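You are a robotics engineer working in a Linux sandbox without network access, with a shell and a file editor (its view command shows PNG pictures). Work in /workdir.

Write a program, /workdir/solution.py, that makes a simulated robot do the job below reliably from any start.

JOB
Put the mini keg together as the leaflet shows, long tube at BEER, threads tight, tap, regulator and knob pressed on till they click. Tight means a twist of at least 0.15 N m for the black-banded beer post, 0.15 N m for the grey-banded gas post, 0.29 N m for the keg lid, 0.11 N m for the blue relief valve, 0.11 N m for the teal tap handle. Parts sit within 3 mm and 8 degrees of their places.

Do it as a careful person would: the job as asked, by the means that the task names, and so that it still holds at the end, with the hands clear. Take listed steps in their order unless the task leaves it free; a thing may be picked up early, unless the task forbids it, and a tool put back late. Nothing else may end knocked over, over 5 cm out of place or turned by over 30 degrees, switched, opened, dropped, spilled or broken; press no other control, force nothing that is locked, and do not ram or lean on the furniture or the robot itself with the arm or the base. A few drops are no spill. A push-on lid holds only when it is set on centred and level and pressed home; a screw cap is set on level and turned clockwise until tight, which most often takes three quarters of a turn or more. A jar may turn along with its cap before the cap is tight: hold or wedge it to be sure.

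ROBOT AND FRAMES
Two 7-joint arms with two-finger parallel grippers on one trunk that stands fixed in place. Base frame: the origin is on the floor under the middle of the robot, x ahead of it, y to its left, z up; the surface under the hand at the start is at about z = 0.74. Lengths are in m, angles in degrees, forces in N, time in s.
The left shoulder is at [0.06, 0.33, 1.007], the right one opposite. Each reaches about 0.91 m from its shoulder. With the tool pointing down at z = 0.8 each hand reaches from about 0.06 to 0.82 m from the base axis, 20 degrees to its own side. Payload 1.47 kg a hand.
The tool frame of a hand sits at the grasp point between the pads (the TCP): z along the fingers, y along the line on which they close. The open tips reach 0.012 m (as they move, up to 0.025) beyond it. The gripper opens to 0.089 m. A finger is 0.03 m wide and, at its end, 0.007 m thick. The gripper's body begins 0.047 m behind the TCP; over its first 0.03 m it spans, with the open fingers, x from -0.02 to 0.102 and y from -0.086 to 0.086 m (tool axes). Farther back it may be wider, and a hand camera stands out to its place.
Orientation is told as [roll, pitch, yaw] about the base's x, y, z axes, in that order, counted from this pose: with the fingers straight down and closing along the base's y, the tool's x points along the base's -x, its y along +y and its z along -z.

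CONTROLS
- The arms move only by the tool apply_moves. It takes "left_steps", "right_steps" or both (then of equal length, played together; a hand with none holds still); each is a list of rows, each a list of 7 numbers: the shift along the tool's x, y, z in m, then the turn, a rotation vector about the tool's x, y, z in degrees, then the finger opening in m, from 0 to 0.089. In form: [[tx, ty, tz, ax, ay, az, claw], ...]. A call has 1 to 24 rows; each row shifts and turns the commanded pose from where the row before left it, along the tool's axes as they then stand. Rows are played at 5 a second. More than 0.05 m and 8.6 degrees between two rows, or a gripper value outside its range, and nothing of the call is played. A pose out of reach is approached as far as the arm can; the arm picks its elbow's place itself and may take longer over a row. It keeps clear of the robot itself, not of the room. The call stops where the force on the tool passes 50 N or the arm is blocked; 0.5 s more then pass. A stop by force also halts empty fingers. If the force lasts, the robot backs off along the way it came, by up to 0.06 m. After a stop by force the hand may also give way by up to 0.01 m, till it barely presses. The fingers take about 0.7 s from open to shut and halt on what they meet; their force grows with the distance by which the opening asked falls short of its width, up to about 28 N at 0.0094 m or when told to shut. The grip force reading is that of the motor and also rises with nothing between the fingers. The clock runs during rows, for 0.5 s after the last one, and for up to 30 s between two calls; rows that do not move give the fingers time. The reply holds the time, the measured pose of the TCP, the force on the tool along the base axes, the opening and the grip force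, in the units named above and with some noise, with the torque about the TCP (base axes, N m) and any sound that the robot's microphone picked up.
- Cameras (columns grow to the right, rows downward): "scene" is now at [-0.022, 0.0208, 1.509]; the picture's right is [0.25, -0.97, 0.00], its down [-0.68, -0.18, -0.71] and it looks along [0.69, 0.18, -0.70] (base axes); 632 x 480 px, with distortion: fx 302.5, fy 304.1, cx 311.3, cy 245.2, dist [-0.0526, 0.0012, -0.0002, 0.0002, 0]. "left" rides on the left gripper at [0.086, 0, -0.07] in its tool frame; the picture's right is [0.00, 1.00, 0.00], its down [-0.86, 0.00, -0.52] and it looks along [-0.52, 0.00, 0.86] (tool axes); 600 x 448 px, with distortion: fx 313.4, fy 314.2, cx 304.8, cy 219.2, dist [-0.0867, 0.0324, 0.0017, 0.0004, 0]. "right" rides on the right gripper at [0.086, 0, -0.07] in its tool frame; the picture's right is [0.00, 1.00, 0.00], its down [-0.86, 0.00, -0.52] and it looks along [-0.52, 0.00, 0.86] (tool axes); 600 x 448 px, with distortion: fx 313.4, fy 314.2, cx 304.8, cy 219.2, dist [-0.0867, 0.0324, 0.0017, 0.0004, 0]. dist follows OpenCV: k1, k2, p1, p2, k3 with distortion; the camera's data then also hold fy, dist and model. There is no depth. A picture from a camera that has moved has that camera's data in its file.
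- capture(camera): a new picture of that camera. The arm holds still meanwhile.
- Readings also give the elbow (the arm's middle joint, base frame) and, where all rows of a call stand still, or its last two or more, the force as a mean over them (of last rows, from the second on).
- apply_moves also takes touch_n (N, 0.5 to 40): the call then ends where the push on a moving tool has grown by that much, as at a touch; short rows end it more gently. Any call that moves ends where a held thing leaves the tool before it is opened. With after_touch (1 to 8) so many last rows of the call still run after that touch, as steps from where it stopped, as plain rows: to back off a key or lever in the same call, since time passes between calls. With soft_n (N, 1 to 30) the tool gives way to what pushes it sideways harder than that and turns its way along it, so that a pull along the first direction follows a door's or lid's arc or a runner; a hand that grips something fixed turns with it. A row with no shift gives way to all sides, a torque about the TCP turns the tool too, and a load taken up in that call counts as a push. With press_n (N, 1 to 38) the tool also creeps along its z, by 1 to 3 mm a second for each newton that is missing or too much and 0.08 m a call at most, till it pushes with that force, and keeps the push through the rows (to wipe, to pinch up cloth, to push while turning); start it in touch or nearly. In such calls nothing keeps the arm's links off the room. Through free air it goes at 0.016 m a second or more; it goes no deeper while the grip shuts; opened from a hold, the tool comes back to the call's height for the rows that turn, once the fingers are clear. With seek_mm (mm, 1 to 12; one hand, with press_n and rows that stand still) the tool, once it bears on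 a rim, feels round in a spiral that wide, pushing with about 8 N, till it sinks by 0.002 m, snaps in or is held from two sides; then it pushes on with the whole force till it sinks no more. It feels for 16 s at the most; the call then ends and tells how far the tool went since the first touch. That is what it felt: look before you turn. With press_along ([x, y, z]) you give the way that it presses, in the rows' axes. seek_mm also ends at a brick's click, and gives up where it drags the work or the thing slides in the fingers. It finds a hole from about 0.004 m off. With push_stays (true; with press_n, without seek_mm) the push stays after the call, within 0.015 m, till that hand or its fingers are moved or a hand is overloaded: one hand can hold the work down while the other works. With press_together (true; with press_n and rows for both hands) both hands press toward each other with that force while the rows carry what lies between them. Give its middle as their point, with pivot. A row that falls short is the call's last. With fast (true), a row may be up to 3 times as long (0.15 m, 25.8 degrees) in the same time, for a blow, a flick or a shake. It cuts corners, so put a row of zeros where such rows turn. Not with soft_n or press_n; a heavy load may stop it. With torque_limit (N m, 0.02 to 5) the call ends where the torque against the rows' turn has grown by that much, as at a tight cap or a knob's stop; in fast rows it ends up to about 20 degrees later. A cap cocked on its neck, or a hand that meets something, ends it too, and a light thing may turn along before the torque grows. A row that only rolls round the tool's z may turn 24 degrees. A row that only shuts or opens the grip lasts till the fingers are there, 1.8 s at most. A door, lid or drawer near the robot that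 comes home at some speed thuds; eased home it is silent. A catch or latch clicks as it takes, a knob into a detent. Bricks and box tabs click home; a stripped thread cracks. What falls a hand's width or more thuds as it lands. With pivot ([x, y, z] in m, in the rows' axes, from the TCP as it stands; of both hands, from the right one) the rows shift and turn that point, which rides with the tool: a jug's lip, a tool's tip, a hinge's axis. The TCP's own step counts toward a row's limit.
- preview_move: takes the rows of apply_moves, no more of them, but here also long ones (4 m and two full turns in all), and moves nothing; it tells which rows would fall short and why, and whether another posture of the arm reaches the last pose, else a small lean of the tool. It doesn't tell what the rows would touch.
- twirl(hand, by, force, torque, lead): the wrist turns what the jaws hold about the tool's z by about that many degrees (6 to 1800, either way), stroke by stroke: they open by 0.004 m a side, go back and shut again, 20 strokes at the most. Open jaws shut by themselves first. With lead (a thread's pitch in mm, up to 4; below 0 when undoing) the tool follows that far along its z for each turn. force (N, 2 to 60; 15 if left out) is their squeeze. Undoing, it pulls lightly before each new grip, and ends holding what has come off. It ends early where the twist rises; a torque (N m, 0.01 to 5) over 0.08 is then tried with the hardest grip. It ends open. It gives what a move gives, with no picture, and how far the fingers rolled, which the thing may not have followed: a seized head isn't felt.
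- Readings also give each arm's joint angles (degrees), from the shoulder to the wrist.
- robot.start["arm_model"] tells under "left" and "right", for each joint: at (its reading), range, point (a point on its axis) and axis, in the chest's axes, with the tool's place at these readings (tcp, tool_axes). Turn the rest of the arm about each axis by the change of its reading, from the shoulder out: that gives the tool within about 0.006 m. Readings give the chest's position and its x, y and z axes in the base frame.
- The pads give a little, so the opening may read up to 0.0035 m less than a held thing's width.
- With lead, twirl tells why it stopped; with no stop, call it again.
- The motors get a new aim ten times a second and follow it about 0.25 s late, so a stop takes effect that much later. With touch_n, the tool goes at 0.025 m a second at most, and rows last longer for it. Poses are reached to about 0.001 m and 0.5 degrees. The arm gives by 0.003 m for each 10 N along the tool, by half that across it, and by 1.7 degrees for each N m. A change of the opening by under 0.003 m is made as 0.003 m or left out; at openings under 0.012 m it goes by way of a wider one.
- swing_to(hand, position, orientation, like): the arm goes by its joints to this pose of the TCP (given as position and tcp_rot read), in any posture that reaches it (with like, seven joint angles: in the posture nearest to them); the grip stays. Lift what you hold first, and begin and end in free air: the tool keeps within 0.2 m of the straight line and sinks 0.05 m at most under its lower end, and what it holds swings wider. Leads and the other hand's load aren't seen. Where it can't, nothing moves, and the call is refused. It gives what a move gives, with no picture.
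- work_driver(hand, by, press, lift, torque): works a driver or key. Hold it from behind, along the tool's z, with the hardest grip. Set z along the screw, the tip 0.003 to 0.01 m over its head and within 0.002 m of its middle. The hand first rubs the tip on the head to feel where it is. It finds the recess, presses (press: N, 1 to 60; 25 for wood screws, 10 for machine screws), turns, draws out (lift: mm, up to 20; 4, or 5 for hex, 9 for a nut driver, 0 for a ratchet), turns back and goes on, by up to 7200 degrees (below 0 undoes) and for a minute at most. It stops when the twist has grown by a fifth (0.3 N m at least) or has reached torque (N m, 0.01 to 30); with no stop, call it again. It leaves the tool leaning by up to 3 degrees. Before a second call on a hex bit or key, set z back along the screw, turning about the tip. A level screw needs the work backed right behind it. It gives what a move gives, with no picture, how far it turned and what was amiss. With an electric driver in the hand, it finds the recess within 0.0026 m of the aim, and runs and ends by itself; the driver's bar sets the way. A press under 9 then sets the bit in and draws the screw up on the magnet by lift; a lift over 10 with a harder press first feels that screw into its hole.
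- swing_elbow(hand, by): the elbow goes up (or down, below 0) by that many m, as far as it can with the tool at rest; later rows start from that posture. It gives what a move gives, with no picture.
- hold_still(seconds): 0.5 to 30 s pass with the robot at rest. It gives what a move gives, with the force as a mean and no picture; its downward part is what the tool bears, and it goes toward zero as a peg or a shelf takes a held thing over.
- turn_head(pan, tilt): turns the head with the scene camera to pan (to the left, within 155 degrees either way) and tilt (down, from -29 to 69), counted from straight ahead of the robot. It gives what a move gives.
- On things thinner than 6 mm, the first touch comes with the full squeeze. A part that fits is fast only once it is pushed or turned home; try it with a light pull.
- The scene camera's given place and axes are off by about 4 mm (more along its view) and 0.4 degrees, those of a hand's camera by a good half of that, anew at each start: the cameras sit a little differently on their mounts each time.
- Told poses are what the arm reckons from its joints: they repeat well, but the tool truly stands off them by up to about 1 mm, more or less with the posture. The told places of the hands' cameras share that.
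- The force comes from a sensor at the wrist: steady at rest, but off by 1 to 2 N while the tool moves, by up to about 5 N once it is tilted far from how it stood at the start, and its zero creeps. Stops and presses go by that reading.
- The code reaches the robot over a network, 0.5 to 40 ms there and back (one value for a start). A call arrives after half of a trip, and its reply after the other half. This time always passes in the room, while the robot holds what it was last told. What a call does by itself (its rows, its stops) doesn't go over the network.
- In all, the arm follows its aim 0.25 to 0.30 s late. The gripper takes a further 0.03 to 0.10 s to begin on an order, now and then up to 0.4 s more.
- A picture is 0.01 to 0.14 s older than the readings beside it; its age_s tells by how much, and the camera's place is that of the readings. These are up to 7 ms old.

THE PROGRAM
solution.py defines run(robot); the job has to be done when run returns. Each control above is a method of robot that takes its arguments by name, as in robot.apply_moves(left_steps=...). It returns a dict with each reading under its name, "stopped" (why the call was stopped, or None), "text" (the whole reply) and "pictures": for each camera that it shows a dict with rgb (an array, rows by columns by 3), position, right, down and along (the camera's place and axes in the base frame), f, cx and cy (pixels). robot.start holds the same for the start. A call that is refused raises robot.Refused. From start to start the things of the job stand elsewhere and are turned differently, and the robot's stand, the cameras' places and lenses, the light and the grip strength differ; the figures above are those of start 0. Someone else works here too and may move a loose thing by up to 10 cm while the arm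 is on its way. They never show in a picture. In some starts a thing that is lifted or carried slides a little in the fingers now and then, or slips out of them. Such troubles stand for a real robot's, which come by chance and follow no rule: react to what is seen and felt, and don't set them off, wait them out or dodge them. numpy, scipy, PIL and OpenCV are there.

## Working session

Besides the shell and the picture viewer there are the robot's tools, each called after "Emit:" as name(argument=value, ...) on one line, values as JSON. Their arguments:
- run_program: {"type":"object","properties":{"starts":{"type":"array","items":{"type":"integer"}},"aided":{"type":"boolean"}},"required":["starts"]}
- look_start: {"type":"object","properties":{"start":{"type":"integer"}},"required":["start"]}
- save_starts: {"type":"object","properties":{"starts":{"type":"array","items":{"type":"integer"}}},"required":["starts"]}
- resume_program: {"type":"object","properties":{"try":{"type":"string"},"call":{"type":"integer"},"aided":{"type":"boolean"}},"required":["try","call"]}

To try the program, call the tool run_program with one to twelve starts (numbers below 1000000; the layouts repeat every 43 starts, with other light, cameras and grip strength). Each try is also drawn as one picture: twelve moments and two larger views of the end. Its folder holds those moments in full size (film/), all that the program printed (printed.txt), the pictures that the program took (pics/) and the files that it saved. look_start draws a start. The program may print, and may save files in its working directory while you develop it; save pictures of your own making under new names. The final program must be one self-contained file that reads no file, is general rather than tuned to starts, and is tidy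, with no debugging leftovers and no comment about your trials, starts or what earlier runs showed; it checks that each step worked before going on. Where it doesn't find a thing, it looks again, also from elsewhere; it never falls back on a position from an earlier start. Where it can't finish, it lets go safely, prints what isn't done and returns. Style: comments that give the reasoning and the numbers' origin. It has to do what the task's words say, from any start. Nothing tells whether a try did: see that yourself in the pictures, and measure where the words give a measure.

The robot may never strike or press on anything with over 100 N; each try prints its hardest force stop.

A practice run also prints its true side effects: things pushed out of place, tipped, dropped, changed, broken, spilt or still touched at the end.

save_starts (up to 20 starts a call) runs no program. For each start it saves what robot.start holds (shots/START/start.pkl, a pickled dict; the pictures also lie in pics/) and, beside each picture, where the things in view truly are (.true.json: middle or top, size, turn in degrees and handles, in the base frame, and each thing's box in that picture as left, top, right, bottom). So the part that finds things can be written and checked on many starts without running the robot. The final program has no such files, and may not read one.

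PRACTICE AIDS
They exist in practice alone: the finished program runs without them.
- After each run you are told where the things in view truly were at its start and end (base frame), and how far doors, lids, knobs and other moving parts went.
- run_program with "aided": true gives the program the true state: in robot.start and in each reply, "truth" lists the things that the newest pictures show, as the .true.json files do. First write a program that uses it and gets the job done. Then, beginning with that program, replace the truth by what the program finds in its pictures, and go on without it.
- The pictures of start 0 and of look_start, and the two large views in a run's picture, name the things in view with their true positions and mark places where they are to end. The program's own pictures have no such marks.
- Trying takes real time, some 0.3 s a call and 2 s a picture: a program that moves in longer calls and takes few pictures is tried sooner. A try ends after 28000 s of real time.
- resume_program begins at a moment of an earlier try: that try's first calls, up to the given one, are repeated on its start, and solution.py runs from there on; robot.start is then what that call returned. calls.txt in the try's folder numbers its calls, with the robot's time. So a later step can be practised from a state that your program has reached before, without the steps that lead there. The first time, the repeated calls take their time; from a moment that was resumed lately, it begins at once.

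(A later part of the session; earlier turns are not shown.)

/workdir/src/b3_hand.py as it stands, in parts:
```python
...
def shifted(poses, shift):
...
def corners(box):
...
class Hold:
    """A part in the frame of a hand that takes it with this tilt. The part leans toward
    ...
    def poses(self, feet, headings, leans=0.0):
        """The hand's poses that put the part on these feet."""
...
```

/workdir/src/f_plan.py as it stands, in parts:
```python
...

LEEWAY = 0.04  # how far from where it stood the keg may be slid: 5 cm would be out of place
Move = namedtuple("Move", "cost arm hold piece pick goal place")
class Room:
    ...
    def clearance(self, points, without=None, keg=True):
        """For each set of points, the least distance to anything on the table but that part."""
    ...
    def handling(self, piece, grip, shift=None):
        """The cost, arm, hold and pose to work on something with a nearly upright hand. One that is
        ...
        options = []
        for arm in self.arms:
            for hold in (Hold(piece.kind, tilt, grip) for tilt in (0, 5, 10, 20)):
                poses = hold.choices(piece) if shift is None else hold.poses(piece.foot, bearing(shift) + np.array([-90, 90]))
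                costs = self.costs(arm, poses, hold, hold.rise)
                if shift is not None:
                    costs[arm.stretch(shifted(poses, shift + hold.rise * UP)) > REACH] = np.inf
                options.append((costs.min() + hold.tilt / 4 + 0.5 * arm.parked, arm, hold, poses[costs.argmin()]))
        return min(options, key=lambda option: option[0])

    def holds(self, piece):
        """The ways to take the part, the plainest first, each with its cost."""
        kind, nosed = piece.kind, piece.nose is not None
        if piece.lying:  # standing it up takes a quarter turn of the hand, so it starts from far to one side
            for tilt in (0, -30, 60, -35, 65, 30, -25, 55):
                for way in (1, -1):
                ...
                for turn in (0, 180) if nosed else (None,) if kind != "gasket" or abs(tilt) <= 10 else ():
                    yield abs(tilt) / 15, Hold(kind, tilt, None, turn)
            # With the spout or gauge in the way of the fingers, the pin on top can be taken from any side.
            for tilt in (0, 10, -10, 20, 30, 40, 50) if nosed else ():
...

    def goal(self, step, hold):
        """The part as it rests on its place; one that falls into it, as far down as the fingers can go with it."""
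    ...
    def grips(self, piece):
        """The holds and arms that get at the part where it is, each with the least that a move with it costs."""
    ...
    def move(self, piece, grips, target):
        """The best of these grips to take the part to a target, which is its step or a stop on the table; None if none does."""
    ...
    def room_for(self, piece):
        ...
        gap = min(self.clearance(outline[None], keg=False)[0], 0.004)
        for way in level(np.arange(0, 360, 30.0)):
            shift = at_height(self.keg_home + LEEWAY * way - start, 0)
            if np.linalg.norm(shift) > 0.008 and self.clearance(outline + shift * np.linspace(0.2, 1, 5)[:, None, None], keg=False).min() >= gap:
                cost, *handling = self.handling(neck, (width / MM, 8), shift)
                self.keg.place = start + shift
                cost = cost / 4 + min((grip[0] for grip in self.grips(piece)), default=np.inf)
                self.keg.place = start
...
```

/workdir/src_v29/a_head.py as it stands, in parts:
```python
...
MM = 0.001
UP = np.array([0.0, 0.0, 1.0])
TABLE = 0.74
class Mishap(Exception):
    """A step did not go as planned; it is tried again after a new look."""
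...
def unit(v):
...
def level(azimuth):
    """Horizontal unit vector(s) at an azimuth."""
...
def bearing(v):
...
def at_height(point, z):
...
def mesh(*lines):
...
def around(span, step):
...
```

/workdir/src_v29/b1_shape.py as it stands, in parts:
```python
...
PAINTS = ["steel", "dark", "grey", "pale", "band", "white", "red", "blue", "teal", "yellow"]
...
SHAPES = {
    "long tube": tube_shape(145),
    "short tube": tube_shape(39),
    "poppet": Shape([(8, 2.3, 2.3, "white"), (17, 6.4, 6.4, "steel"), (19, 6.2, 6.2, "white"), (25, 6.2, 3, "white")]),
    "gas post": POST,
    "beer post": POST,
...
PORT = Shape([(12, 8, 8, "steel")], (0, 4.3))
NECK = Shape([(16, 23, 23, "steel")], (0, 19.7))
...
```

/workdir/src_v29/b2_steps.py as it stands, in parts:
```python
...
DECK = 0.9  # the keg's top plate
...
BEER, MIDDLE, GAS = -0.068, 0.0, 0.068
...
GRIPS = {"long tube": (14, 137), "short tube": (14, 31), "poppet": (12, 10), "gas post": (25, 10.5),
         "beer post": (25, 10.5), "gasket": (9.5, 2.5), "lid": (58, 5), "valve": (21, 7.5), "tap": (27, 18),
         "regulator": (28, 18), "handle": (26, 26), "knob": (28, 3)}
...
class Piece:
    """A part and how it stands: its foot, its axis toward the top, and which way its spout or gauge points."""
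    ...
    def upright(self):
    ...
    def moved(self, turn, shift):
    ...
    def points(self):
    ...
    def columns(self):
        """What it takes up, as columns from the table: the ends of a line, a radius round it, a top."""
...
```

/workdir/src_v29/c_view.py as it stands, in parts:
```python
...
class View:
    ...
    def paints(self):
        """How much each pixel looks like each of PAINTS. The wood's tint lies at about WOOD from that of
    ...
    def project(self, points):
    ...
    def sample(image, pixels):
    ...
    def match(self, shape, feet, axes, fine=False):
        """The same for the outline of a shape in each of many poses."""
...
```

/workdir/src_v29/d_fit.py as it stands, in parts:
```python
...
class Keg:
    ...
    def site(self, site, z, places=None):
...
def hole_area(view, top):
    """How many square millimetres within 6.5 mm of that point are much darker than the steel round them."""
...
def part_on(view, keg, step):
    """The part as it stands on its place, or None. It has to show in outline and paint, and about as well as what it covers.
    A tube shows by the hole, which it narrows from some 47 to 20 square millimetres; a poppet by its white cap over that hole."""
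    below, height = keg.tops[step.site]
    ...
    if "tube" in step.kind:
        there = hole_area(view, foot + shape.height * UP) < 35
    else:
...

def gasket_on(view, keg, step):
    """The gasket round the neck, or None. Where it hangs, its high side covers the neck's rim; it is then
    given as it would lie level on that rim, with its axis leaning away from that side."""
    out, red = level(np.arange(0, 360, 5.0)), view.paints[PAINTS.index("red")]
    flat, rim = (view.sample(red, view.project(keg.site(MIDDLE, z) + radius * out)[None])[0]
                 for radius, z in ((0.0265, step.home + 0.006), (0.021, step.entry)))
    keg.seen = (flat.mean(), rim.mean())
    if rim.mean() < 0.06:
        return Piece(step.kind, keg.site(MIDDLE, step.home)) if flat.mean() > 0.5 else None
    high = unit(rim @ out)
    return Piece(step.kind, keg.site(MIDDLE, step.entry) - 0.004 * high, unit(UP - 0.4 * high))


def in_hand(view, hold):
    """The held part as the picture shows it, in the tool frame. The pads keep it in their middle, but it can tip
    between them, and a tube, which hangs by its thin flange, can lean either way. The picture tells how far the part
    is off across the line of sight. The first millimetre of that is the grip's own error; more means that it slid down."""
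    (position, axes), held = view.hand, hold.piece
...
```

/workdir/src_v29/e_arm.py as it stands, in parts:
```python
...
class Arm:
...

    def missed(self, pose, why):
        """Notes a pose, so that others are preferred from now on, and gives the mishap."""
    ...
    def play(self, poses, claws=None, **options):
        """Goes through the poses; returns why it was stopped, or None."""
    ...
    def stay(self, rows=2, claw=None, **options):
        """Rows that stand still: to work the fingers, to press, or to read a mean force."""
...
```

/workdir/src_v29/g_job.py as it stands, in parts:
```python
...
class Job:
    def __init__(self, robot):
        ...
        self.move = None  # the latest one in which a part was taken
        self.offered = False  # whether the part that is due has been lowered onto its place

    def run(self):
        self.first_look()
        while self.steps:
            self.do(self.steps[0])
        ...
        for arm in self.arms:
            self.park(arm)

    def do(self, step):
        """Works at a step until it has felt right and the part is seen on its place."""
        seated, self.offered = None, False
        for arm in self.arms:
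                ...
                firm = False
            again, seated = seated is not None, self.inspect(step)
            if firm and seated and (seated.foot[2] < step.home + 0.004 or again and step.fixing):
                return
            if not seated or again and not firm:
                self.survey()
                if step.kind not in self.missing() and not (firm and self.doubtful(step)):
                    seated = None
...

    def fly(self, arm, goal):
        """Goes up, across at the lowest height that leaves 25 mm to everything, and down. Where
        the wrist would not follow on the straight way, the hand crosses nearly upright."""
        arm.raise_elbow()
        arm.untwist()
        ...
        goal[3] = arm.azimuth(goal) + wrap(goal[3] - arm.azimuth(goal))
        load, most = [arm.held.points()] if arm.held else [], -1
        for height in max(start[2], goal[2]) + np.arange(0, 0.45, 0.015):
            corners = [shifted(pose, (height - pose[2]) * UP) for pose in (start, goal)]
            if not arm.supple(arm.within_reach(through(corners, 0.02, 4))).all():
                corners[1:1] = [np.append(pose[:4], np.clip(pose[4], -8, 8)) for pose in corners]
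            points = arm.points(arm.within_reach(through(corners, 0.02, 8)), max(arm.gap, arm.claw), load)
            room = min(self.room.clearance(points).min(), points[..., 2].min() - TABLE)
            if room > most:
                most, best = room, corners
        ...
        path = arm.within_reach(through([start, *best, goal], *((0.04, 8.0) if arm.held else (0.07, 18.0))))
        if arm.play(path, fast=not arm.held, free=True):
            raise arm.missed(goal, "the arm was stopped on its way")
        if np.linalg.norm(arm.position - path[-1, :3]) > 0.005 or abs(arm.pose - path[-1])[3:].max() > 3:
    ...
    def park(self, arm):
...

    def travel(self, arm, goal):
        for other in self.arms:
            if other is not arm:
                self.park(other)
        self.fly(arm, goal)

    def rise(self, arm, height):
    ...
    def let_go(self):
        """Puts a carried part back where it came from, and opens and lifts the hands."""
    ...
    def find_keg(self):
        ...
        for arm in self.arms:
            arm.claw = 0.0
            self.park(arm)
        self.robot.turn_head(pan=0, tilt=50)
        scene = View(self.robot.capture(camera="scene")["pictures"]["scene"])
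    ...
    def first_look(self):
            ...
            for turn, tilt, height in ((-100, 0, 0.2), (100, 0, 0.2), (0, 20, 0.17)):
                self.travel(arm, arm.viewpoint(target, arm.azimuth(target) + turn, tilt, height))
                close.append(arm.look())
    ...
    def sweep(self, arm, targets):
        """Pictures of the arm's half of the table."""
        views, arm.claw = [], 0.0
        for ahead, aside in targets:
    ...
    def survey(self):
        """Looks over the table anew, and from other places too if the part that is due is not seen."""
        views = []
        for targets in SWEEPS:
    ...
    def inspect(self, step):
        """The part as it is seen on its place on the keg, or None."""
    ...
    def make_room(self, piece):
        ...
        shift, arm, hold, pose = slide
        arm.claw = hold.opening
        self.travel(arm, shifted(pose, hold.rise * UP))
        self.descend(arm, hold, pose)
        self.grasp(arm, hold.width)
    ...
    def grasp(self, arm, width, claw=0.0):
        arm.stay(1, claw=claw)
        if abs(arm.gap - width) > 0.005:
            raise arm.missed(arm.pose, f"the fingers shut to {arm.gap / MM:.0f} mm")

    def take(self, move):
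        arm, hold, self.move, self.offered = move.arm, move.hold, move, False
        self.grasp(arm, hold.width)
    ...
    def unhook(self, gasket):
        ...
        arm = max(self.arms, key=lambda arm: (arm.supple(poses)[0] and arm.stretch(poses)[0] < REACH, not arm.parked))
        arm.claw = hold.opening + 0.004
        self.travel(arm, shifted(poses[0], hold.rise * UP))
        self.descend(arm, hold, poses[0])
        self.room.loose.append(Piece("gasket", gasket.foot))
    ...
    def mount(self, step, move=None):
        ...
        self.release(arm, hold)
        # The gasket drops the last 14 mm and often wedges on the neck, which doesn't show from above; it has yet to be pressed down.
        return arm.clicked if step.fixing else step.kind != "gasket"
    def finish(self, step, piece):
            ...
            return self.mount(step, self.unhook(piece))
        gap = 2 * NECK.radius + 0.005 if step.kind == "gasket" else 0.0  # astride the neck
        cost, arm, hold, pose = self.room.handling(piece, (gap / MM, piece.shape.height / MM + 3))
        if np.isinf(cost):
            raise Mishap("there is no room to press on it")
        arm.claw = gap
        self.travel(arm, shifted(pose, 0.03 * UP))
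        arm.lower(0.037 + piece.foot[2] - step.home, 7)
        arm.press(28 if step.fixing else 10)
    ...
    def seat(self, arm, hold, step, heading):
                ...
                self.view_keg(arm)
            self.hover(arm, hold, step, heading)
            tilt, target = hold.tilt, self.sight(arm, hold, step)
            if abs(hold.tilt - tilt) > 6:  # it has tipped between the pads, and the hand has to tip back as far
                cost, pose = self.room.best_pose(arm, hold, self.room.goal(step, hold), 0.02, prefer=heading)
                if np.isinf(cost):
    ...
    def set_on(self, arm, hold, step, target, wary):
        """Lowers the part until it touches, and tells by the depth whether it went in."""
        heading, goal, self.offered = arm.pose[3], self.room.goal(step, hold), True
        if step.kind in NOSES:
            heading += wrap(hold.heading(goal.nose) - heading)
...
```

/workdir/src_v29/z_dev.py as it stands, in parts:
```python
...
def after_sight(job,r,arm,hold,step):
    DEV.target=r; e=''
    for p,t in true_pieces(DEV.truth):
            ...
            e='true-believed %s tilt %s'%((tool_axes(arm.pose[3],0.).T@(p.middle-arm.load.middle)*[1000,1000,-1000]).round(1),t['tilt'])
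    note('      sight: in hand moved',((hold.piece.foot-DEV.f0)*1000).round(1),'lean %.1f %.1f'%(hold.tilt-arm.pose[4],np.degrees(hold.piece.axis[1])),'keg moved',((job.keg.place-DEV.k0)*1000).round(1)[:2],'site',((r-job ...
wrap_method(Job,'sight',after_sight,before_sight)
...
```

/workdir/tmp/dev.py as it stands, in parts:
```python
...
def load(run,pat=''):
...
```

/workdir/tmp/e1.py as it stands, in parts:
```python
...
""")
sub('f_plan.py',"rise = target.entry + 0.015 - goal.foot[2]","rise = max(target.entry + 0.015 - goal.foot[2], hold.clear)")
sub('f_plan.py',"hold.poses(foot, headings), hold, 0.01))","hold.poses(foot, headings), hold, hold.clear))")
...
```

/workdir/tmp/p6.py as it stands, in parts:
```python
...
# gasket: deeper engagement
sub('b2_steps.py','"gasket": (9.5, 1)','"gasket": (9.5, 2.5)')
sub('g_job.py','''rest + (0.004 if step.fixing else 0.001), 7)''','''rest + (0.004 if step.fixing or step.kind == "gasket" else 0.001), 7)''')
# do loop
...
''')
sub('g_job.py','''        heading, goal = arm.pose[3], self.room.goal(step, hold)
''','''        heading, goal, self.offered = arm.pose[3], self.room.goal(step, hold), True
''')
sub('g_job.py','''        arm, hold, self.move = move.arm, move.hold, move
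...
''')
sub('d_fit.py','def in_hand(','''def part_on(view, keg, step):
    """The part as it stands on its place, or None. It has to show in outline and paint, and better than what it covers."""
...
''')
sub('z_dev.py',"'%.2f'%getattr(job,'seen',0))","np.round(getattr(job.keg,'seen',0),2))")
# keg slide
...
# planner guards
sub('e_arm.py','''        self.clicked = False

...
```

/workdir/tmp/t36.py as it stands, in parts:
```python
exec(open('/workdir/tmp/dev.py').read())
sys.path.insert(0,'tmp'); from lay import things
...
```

```bash
cd /workdir; grep -nE "make_room|keg \[|no plan" runs/029_start21/log.txt | cut -c1-220 | head -40; tail -12 runs/029_start21/printed.txt | cut -c1-300
```

```text
37:stock [('long tube', [0.577, 0.458, 0.748], 0), ('short tube', [0.524, 0.248, 0.74], 0), ('poppet', [0.599, 0.316, 0.76], 0), ('poppet', [0.592, 0.364, 0.76], 0), ('beer post', [0.646, 0.235, 0.74], 0), ('gas post', [
58:      keg [0.55   0.1003 0.0853] err [-0.   0.3] yaw -90.0
80:      keg [ 0.5502  0.1005 -0.0347] err [0.2 0.5] yaw -90.0
108:      keg [0.55   0.1004 0.0853] err [0.  0.4] yaw -90.0
131:      keg [ 0.5503  0.1003 -0.0347] err [0.3 0.3] yaw -90.0
134:!! no plan gas post [ 0.153 -0.003  0.74 ]
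138:#108 t203.8 l make_room n4  0.5498 0.1001 0.9305 h59.4 t0.1 F4.4,-2.3,-9.7  g46.3/28 q3=-6 q7=83 
139:#109 t206.7 l make_room n12  0.5181 0.1183 0.9344 h59.4 t0.1 F7.6,-4.9,-6.6  g46.1/27 q3=-6 q7=84 
140:#110 t207.7 l make_room n2  0.5156 0.1204 0.9356 h59.5 t0.1 F7.8,-5.6,-5.5  g46.1/26 q3=-6 q7=84 
141:#111 t209.2 l make_room n5  0.5193 0.1182 0.9328 h59.5 t0.1 F8.8,-5.1,-0.9  g46.1/27 q3=-6 q7=84 
146:      keg [0.5202 0.1187 3.2353] err [0.2 0.7] yaw -87.0
155:      keg [0.5201 0.1182 3.1153] err [0.1 0.2] yaw -87.0
174:stock [('beer post', [0.646, 0.236, 0.74], 0), ('gas post', [0.651, 0.108, 0.74], 0), ('gasket', [0.464, 0.35, 0.74], 0), ('lid', [0.427, -0.078, 0.74], 0), ('valve', [0.507, -0.066, 0.74], 0), ('tap', [0.599, -0.057
175:!! no plan gas post [ 0.131 -0.011  0.74 ]
180:#143 t271.9 r make_room n4  0.5201 0.1182 0.9307 h-29.3 t-0.2 F2.8,3.9,-11.4  g46.1/28 q3=38 q7=86 
181:#144 t273.8 r make_room n7  0.5102 0.1035 0.9343 h-29.0 t-0.1 F4.4,7.4,-7.5  g46.1/27 q3=39 q7=86 
182:#145 t274.8 r make_room n2  0.5088 0.0989 0.9319 h-28.9 t-0.1 F1.9,5.3,-9.8  g46.1/27 q3=39 q7=86 
183:#146 t277.1 r make_room n5  0.5087 0.0989 0.9318 h-28.9 t-0.0 F-1.5,-1.4,5.9  g46.1/27 q3=41 q7=86 
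189:      keg [0.5086 0.0989 4.7353] err [-0.4 -0.1] yaw -85.0
240:      keg [0.5091 0.0991 4.6153] err [0.1 0.1] yaw -85.0
289:      keg [0.5048 0.0953 3.0253] err [-0.2  0.3] yaw -87.0
309:      keg [0.5049 0.095  3.0253] err [-0.1  0. ] yaw -87.0
321:      keg [0.5047 0.0951 3.0253] err [-0.3  0.1] yaw -87.0
342:stock [('lid', [0.427, -0.078, 0.74], 0), ('valve', [0.508, -0.065, 0.74], 0), ('tap', [0.599, -0.056, 0.74], 0), ('regulator', [0.615, -0.231, 0.74], 0), ('handle', [0.358, 0.081, 0.74], 0), ('knob', [0.426, -0.22, 
361:stock [('lid', [0.427, -0.078, 0.74], 0), ('valve', [0.507, -0.065, 0.74], 0), ('tap', [0.599, -0.056, 0.74], 0), ('regulator', [0.615, -0.232, 0.74], 0), ('handle', [0.358, 0.081, 0.74], 0), ('knob', [0.427, -0.22, 
370:      keg [0.5048 0.0949 2.9053] err [-0.2 -0.1] yaw -87.0
393:stock [('lid', [0.427, -0.078, 0.74], 0), ('valve', [0.507, -0.065, 0.74], 0), ('tap', [0.6, -0.055, 0.74], 0), ('regulator', [0.615, -0.232, 0.74], 0), ('handle', [0.358, 0.081, 0.74], 0), ('knob', [0.427, -0.219, 0
413:stock [('lid', [0.427, -0.078, 0.74], 0), ('valve', [0.507, -0.066, 0.74], 0), ('tap', [0.6, -0.055, 0.74], 0), ('regulator', [0.615, -0.232, 0.74], 0), ('handle', [0.358, 0.08, 0.74], 0), ('knob', [0.427, -0.22, 0.7
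423:      keg [0.5046 0.095  3.0253] err [-0.4  0. ] yaw -87.0
465:      keg [0.5046 0.0951 2.6953] err [0.6 0.1] yaw -87.0
518:      keg [0.5047 0.0951 2.6953] err [-0.3  0.1] yaw -87.0
542:      keg [0.5043 0.0951 2.9353] err [-0.7  0.1] yaw -87.0
567:      keg [0.5047 0.0955 2.7253] err [-0.3  0.5] yaw -87.0
616:      keg [0.5052 0.0953 3.0553] err [0.2 0.3] yaw -87.0
639:      keg [0.5053 0.0952 3.0553] err [0.3 0.2] yaw -87.0
t188 no plan gas post [ 0.153 -0.003  0.74 ]
t221 gas post: it is no longer where it was
t248 no plan gas post [ 0.131 -0.011  0.74 ]
t493 NOT HOME gasket [ 0.3 -0.1 -2. ] 14
t571 NOT HOME gasket [ 0.2  0.1 -1. ] 13
real 1340 cpu 176
```

```bash
cd /workdir; grep -nE "make_room|keg \[|no plan" runs/029_start3/log.txt runs/029_start13/log.txt | cut -c1-220 | head -60
```

```text
runs/029_start3/log.txt:37:stock [('long tube', [0.517, 0.354, 0.748], 0), ('short tube', [0.603, 0.435, 0.74], 0), ('poppet', [0.55, 0.265, 0.76], 0), ('poppet', [0.566, 0.218, 0.76], 0), ('beer post', [0.393, 0.078, 0.
runs/029_start3/log.txt:59:      keg [0.5501 0.0505 0.1357] err [0.1 0.5] yaw -90.0
runs/029_start3/log.txt:82:      keg [0.55   0.0503 0.0157] err [-0.   0.3] yaw -90.0
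runs/029_start3/log.txt:104:      keg [0.5498 0.0505 0.0157] err [-0.2  0.5] yaw -90.0
runs/029_start3/log.txt:126:      keg [0.55   0.0503 0.0157] err [-0.   0.3] yaw -90.0
runs/029_start3/log.txt:188:      keg [0.5494 0.0515 0.7957] err [0.4 0.5] yaw -89.0
runs/029_start3/log.txt:238:      keg [0.5491 0.0509 0.4657] err [0.1 0.9] yaw -90.0
runs/029_start3/log.txt:271:      keg [0.5491 0.0508 0.5857] err [0.1 0.8] yaw -90.0
runs/029_start3/log.txt:292:stock [('gasket', [0.433, 0.401, 0.74], 0), ('lid', [0.564, -0.129, 0.74], 0), ('valve', [0.408, -0.205, 0.74], 0), ('tap', [0.694, -0.018, 0.74], 0), ('regulator', [0.708, -0.257, 0.74], 0), 
runs/029_start3/log.txt:312:      keg [0.549  0.0507 0.4657] err [0.  0.7] yaw -90.0
runs/029_start3/log.txt:331:      keg [0.5493 0.0508 0.4657] err [0.3 0.8] yaw -90.0
runs/029_start3/log.txt:351:stock [('lid', [0.564, -0.129, 0.74], 0), ('valve', [0.409, -0.205, 0.74], 0), ('tap', [0.693, -0.018, 0.74], 0), ('regulator', [0.707, -0.255, 0.74], 0), ('handle', [0.664, -0.103, 0.74], 0),
runs/029_start3/log.txt:371:stock [('lid', [0.564, -0.129, 0.74], 0), ('valve', [0.409, -0.205, 0.74], 0), ('tap', [0.693, -0.018, 0.74], 0), ('regulator', [0.707, -0.256, 0.74], 0), ('handle', [0.664, -0.103, 0.74], 0),
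runs/029_start3/log.txt:381:      keg [0.5492 0.0507 0.4657] err [0.2 0.7] yaw -90.0
runs/029_start3/log.txt:482:      keg [0.5497 0.0507 0.1357] err [0.7 0.7] yaw -90.0
runs/029_start3/log.txt:529:      keg [0.5496 0.0506 0.1357] err [0.6 0.6] yaw -90.0
runs/029_start3/log.txt:553:      keg [0.5497 0.0508 0.2557] err [0.7 0.8] yaw -90.0
runs/029_start3/log.txt:577:      keg [0.5494 0.051  0.3757] err [0.4 1. ] yaw -90.0
runs/029_start3/log.txt:644:      keg [ 0.5499  0.0496 -0.4043] err [-0.1  0.6] yaw -90.0
runs/029_start3/log.txt:670:      keg [0.5493 0.0511 0.3757] err [0.3 1.1] yaw -90.0
runs/029_start13/log.txt:36:stock [('long tube', [0.634, 0.34, 0.748], 0), ('short tube', [0.769, 0.208, 0.74], 0), ('poppet', [0.651, 0.197, 0.76], 0), ('poppet', [0.645, 0.246, 0.76], 0), ('beer post', [0.464, 0.252, 0
runs/029_start13/log.txt:57:      keg [ 0.5996  0.0508 -0.0127] err [-0.4  0.8] yaw -90.0
runs/029_start13/log.txt:81:      keg [0.5999 0.0509 0.1373] err [-0.1  0.9] yaw -90.0
runs/029_start13/log.txt:104:      keg [0.5996 0.0509 0.1673] err [-0.4  0.9] yaw -90.0
runs/029_start13/log.txt:126:      keg [0.5999 0.0507 0.1673] err [-0.1  0.7] yaw -90.0
runs/029_start13/log.txt:168:      keg [0.5997 0.0509 0.1673] err [-0.3  0.9] yaw -90.0
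runs/029_start13/log.txt:229:      keg [0.5997 0.0509 0.0473] err [-0.3  0.9] yaw -90.0
runs/029_start13/log.txt:249:      keg [0.5998 0.0507 0.0473] err [-0.2  0.7] yaw -90.0
runs/029_start13/log.txt:260:      keg [ 0.5996  0.0508 -0.0727] err [-0.4  0.8] yaw -90.0
runs/029_start13/log.txt:263:!! no plan lid [ 0.158 -0.042  0.74 ]
runs/029_start13/log.txt:267:#205 t379.6 l make_room n4  0.6001 0.0508 0.9312 h-90.1 t-0.1 F2.8,-1.3,-8.7  g46.8/28 q3=15 q7=-58 
runs/029_start13/log.txt:268:#206 t382.3 l make_room n11  0.5644 0.0537 0.9339 h-89.8 t-0.2 F9.0,0.3,-7.3  g46.8/28 q3=16 q7=-56 
runs/029_start13/log.txt:269:#207 t383.5 l make_room n3  0.5621 0.0527 0.9349 h-89.6 t-0.3 F9.8,2.2,-6.8  g46.8/28 q3=16 q7=-56 
runs/029_start13/log.txt:270:#208 t385.2 l make_room n6  0.5664 0.0532 0.9323 h-89.9 t0.1 F9.1,-2.4,-2.7  g46.8/28 q3=16 q7=-57 
runs/029_start13/log.txt:275:      keg [0.5664 0.0534 0.3773] err [-0.6  0.4] yaw -90.0
runs/029_start13/log.txt:334:      keg [0.5669 0.0534 0.1073] err [-0.1  0.4] yaw -90.0
runs/029_start13/log.txt:375:      keg [0.567  0.0538 0.2273] err [-0.   0.8] yaw -90.0
runs/029_start13/log.txt:400:      keg [0.5672 0.0538 0.3473] err [0.2 0.8] yaw -90.0
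runs/029_start13/log.txt:423:      keg [0.5671 0.0538 0.1073] err [0.1 0.8] yaw -90.0
runs/029_start13/log.txt:489:      keg [0.5697 0.0515 1.4873] err [0.7 0.5] yaw -88.0
runs/029_start13/log.txt:512:      keg [0.5699 0.0515 1.4873] err [0.9 0.5] yaw -88.0
```

```bash
cd /workdir; cat > tmp/e2.py <<'EOF'
import sys; sys.path.insert(0,'/workdir/tmp')
from ed import *
# keg slide
sub('f_plan.py',"LEEWAY = 0.04  # how far from where it stood the keg may be slid: 5 cm would be out of place",
"# How far from where it stood the keg may be slid. At 5 cm it would be out of place, and tightening can add 7 mm.\nLEEWAYS = (0.026, 0.038)")
sub('f_plan.py',"""        for way in level(np.arange(0, 360, 30.0)):
            shift = at_height(self.keg_home + LEEWAY * way - start, 0)
""","""        for leeway, way in mesh(LEEWAYS, np.arange(0, 360, 30.0)):
            shift = at_height(self.keg_home + leeway * level(way) - start, 0)
""")
sub('f_plan.py',"cost = cost / 4 + min(","cost = cost / 4 + 150 * leeway + min(")
# gasket
sub('b2_steps.py','"gasket": (9.5, 2.5)','"gasket": (9.5, 1.5)')
sub('f_plan.py',"""                    yield abs(tilt) / 15, Hold(kind, tilt, None, turn)
""","""                    yield abs(tilt) / (2 if kind == "gasket" else 15), Hold(kind, tilt, None, turn)  # a tilted pad misses its low wall
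""")
cut('d_fit.py','def gasket_on','def in_hand','''def gasket_on(view, keg, step):
    """The gasket round the neck, or None. Its axis leans away from its high side. Where it hangs, that side covers
    the neck's rim, and it is given at the height of the rim; where it has only wedged, it leans by some 15 degrees."""
    out, red = level(np.arange(0, 360, 5.0)), view.paints[PAINTS.index("red")]
    flat, rim = (view.sample(red, view.project(keg.site(MIDDLE, z) + radius * out)[None])[0]
                 for radius, z in ((0.0265, step.home + 0.006), (0.021, step.entry)))
    keg.seen = (flat.mean(), rim.mean())
    if rim.mean() >= 0.06:
        high = unit(rim @ out)
        return Piece(step.kind, keg.site(MIDDLE, step.entry) - 0.004 * high, unit(UP - 0.4 * high))
    places = mesh(around(0.002, 0.5 * MM), around(0.002, 0.5 * MM), np.arange(0, 360, 15.0))
    axes = unit(UP + 0.27 * level(places[:, 2]))
    fits, _ = view.match(SHAPES[step.kind], keg.site(MIDDLE, step.home + 0.0075) + places * [1, 1, 0], axes)
    return Piece(step.kind, keg.site(MIDDLE, step.home), axes[fits.argmax()]) if flat.mean() > 0.5 else None


''')
sub('d_fit.py',"hole_area(view, foot + shape.height * UP) < 35","hole_area(view, foot + shape.height * UP) < 40")
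sub('d_fit.py',"narrows from some 47 to 20 square","narrows from some 50 to 25 square")
sub('g_job.py',"""        gap = 2 * NECK.radius + 0.005 if step.kind == "gasket" else 0.0  # astride the neck
        cost, arm, hold, pose = self.room.handling(piece, (gap / MM, piece.shape.height / MM + 3))
        if np.isinf(cost):
            raise Mishap("there is no room to press on it")
        arm.claw = gap
        self.travel(arm, shifted(pose, 0.03 * UP))
""","""        # The gasket is pressed astride the neck, with one finger on its high side.
        gap, line = (2 * NECK.radius + 0.005, at_height(piece.axis, 0) * MM) if step.kind == "gasket" else (0.0, None)
        cost, arm, hold, pose = self.room.handling(piece, (gap / MM, piece.shape.height / MM + 3), line)
        if np.isinf(cost):
            raise Mishap("there is no room to press on it")
        self.travel(arm, shifted(pose, 0.03 * UP), gap)
""")
sub('g_job.py',"and often wedges on the neck, which doesn't show from above; it has yet to be pressed down.","and often wedges on the neck, so it has yet to be pressed down.")
# claw handling in fly
sub('g_job.py','''    def fly(self, arm, goal):
        """Goes up, across at the lowest height that leaves 25 mm to everything, and down. Where
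        the wrist would not follow on the straight way, the hand crosses nearly upright."""
''','''    def fly(self, arm, goal, claw=0.0):
        """Goes up, across at the lowest height that leaves 25 mm to everything, and down. Where the wrist would not
        follow on the straight way, the hand crosses nearly upright. The fingers take their new opening once they are up."""
''')
sub('g_job.py',"""        load, most = [arm.held.points()] if arm.held else [], -1
""","""        load, most = [arm.held.points()] if arm.held else [], -1
        pending = list(self.offered.columns()) if self.offered and not arm.held else []
""")
sub('g_job.py',"""max(arm.gap, arm.claw), load)
            room = min(self.room.clearance(points).min(), points[..., 2].min() - TABLE)
""","""max(arm.gap, claw), load)
            room = min(self.room.clearance(points).min(), clearance(points, pending).min(), points[..., 2].min() - TABLE)
""")
sub('g_job.py',"""        if arm.play(path, fast=not arm.held, free=True):
""","""        claws = np.where(np.maximum.accumulate(path[:, 2]) < best[0][2] - 0.003, arm.claw, claw)
        if arm.play(path, claws, fast=not arm.held, free=True):
""")
sub('g_job.py',"""    def travel(self, arm, goal):""","""    def travel(self, arm, goal, claw=0.0):""")
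sub('g_job.py',"""                self.park(other)
        self.fly(arm, goal)
""","""                self.park(other)
        self.fly(arm, goal, claw)
""")
sub('g_job.py',"""            arm.claw = 0.0
            self.park(arm)
""","""            self.park(arm)
""")
sub('g_job.py',"views, arm.claw = [], 0.0","views = []")
sub('g_job.py',"""            arm.claw = 0.0
            self.travel(arm, arm.viewpoint""","""            self.travel(arm, arm.viewpoint""")
sub('g_job.py',"""        arm.claw = hold.opening
        self.travel(arm, shifted(pose, hold.rise * UP))
""","""        self.travel(arm, shifted(pose, hold.rise * UP), hold.opening)
""",2)
sub('g_job.py',"""        arm.claw = hold.opening + 0.004
        self.travel(arm, shifted(poses[0], hold.rise * UP))
""","""        self.travel(arm, shifted(poses[0], hold.rise * UP), hold.opening + 0.004)
""")
sub('g_job.py',"self.offered = False  # whether the part that is due has been lowered onto its place","self.offered = None  # the part that is due, once it has been lowered onto its place")
sub('g_job.py',"seated, self.offered = None, False","seated = self.offered = None")
sub('g_job.py',"move.arm, move.hold, move, False","move.arm, move.hold, move, None")
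sub('g_job.py',"heading, goal, self.offered = arm.pose[3], self.room.goal(step, hold), True\n","heading, goal = arm.pose[3], self.room.goal(step, hold)\n        self.offered = goal\n")
# retry looks
sub('g_job.py',"""        self.first_look()
        while""","""        self.insist(self.first_look)
        while""")
sub('g_job.py',"""        for arm in self.arms:
            self.park(arm)

    def do(""","""        for arm in self.arms:
            self.insist(self.park, arm)

    def insist(self, action, *arguments):
        \"\"\"Gives a move or a look that is cut short two more tries.\"\"\"
        for _ in range(2):
            try:
                return action(*arguments)
            except Mishap as mishap:
                print(mishap)
                self.let_go()
        return action(*arguments)

    def do(""")
sub('g_job.py',"seated is not None, self.inspect(step)","seated is not None, self.insist(self.inspect, step)")
sub('g_job.py',"""            if not seated or again and not firm:
                self.survey()
""","""            if not seated or again and not firm and step.kind != "gasket":  # nothing else looks like that red ring
                self.insist(self.survey)
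""")
sub('g_job.py',"""        arm.stay(1, claw=claw)
        if abs(arm.gap - width) > 0.005:
            raise arm.missed(arm.pose, f"the fingers shut to {arm.gap / MM:.0f} mm")
""","""        arm.stay(1, claw=claw)
        if not arm.grips(width):
            raise arm.missed(arm.pose, f"the fingers shut to {arm.gap / MM:.0f} mm")
""")
sub('e_arm.py','''    def missed(self, pose, why):''','''    def grips(self, width):
        """Whether the fingers stand at that width. The pads give, and a hexagon is 4 mm wider over its corners."""
        return abs(self.gap - width) < min(0.005, 0.3 * width)

    def missed(self, pose, why):''')
sub('g_job.py',"""            self.hover(arm, hold, step, heading)
            tilt, target""","""            self.hover(arm, hold, step, heading)
            if not arm.grips(hold.width):
                raise Mishap("it has shifted in the fingers")
            tilt, target""")
sub('z_dev.py',"'site',((r-job.keg.site(step.site,r[2]))*1000).round(1)[:2],e)","'site',None if r is None else ((r-job.keg.site(step.site,r[2]))*1000).round(1)[:2],e)")
sub('z_dev.py',"    DEV.target=r; e=''","    DEV.target=job.keg.site(step.site,DECK) if r is None else r; e=''")
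EOF
python3 tmp/e2.py; grep -n "arm.claw\|\.claw" src/g_job.py; python3 tmp/t36.py 21 13 3
```

```text
87:        claws = np.where(np.maximum.accumulate(path[:, 2]) < best[0][2] - 0.003, arm.claw, claw)
123:                arm.stay(1, claw=max(arm.claw, arm.gap + 0.012))
21 L0.41[0.214 0.01  0.5  ] [0.55 0.1 ] 16s !!gas post [ 0.154 -0.004] shift [-0.026  0.     0.   ] l-5/2.4
13 L0.45[0.223 0.057 2.   ] [0.6  0.05] 9s !!lid [ 0.157 -0.041] shift [-0.038  0.     0.   ] r20/3.8 handle:r45/6.7
3 L0.37[ 0.21   0.037 -7.   ] [0.55 0.05] 18s !!tap [ 0.1442 -0.068 ] shift [-0.0225  0.013   0.    ] r10/5.0p
```

```bash
cd /workdir; cat > tmp/t58.py <<'EOF'
exec(open('/workdir/tmp/dev.py').read())
ims=[]
for run in runs('029*')+['029_start9']:
    ps=load(run,'sight long')[:1]
    C=cal(run) if run!='029_start9' else None
    for p in ps:
        v=handview(p,p['mount']); k=keg_at(p); kind,foot,axis,nose=p['held']; pc=Piece(kind,foot,axis,nose).moved(v.hand[1],v.hand[0])
        tilt=np.degrees(np.arctan2(v.hand[1][2,0],-v.hand[1][2,2]))
        ims.append(overlay(v,[(PORT,k.site(BEER,DECK),UP),(pc.shape,pc.foot,pc.axis,(0,255,0))],v.project(k.site(BEER,0.912)),110,330,run+' t%.0f h%.0f'%(tilt,bearing(v.hand[1][:,0])),0.7))
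sheet(ims[:12],4)
EOF
python3 tmp/t58.py; grep -E "== plan long" runs/02[6-9]*/log.txt | cut -c1-200
```

```text
runs/027_start13/log.txt:== plan long tube left cost 1.9 tilt 10 width 14 pick [  0.6341   0.3399   0.9122 330.      10.    ] place [  0.6004  -0.0171   0.9407 330.      10.    ]
runs/027_start19/log.txt:== plan long tube left cost 2.8 tilt 20 width 14 pick [  0.6358   0.2214   0.9136 307.5     20.    ] place [  0.5501  -0.1669   0.9421 307.5     20.    ]
runs/027_start2/log.txt:== plan long tube left cost 3.5 tilt 25 width 14 pick [  0.696    0.3072   0.914  322.5     25.    ] place [  0.6496  -0.1165   0.9425 322.5     25.    ]
runs/027_start5/log.txt:== plan long tube left cost 2.1 tilt 15 width 14 pick [  0.6329   0.2959   0.913  315.      15.    ] place [  0.5498  -0.1171   0.9415 315.      15.    ]
runs/028_start19/log.txt:== plan long tube left cost 2.8 tilt 20 width 14 pick [  0.6361   0.2213   0.9136 307.5     20.    ] place [  0.5498  -0.167    0.9421 307.5     20.    ]
runs/028_start2/log.txt:== plan long tube left cost 3.5 tilt 25 width 14 pick [  0.6967   0.3071   0.914  322.5     25.    ] place [  0.6497  -0.1165   0.9425 322.5     25.    ]
runs/028_start25/log.txt:== plan long tube left cost 1.8 tilt 10 width 14 pick [  0.598    0.3017   0.9122 322.5     10.    ] place [  0.5503  -0.0667   0.9407 322.5     10.    ]
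runs/028_start5/log.txt:== plan long tube left cost 2.1 tilt 15 width 14 pick [  0.6329   0.2965   0.913  315.      15.    ] place [  0.5498  -0.1172   0.9415 315.      15.    ]
runs/029_start0/log.txt:== plan long tube left cost 1.8 tilt 10 width 14 pick [  0.6305   0.4233   0.9122 330.      10.    ] place [  0.6003   0.033    0.9407 330.      10.    ]
runs/029_start1/log.txt:== plan long tube left cost 1.9 tilt 10 width 14 pick [  0.6771   0.338    0.9122 330.      10.    ] place [  0.5999  -0.017    0.9407 330.      10.    ]
runs/029_start13/log.txt:== plan long tube left cost 1.9 tilt 10 width 14 pick [  0.6339   0.3399   0.9122 330.      10.    ] place [  0.6003  -0.0171   0.9407 330.      10.    ]
runs/029_start21/log.txt:== plan long tube left cost 1.4 tilt 0 width 14 pick [  0.5765   0.4582   0.91   345.       0.    ] place [  0.5502   0.0325   0.9385 345.       0.    ]
runs/029_start26/log.txt:== plan long tube left cost 2.9 tilt 20 width 14 pick [  0.6504   0.3212   0.9136 322.5     20.    ] place [  0.6491  -0.0671   0.9421 322.5     20.    ]
runs/029_start3/log.txt:== plan long tube left cost 1.6 tilt 5 width 14 pick [  0.5171   0.3542   0.9112 322.5      5.    ] place [  0.5501  -0.0175   0.9397 322.5      5.    ]
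runs/029_start6/log.txt:== plan long tube left cost 1.8 tilt 10 width 14 pick [  0.5364   0.3086   0.9122 322.5     10.    ] place [  0.5506  -0.0664   0.9407 322.5     10.    ]
runs/029_start9/log.txt:== plan long tube left cost 3.9 tilt 30 width 14 pick [  0.7241   0.244    0.9141 322.5     30.    ] place [  0.6484  -0.165    0.9426 322.5     30.    ]
```

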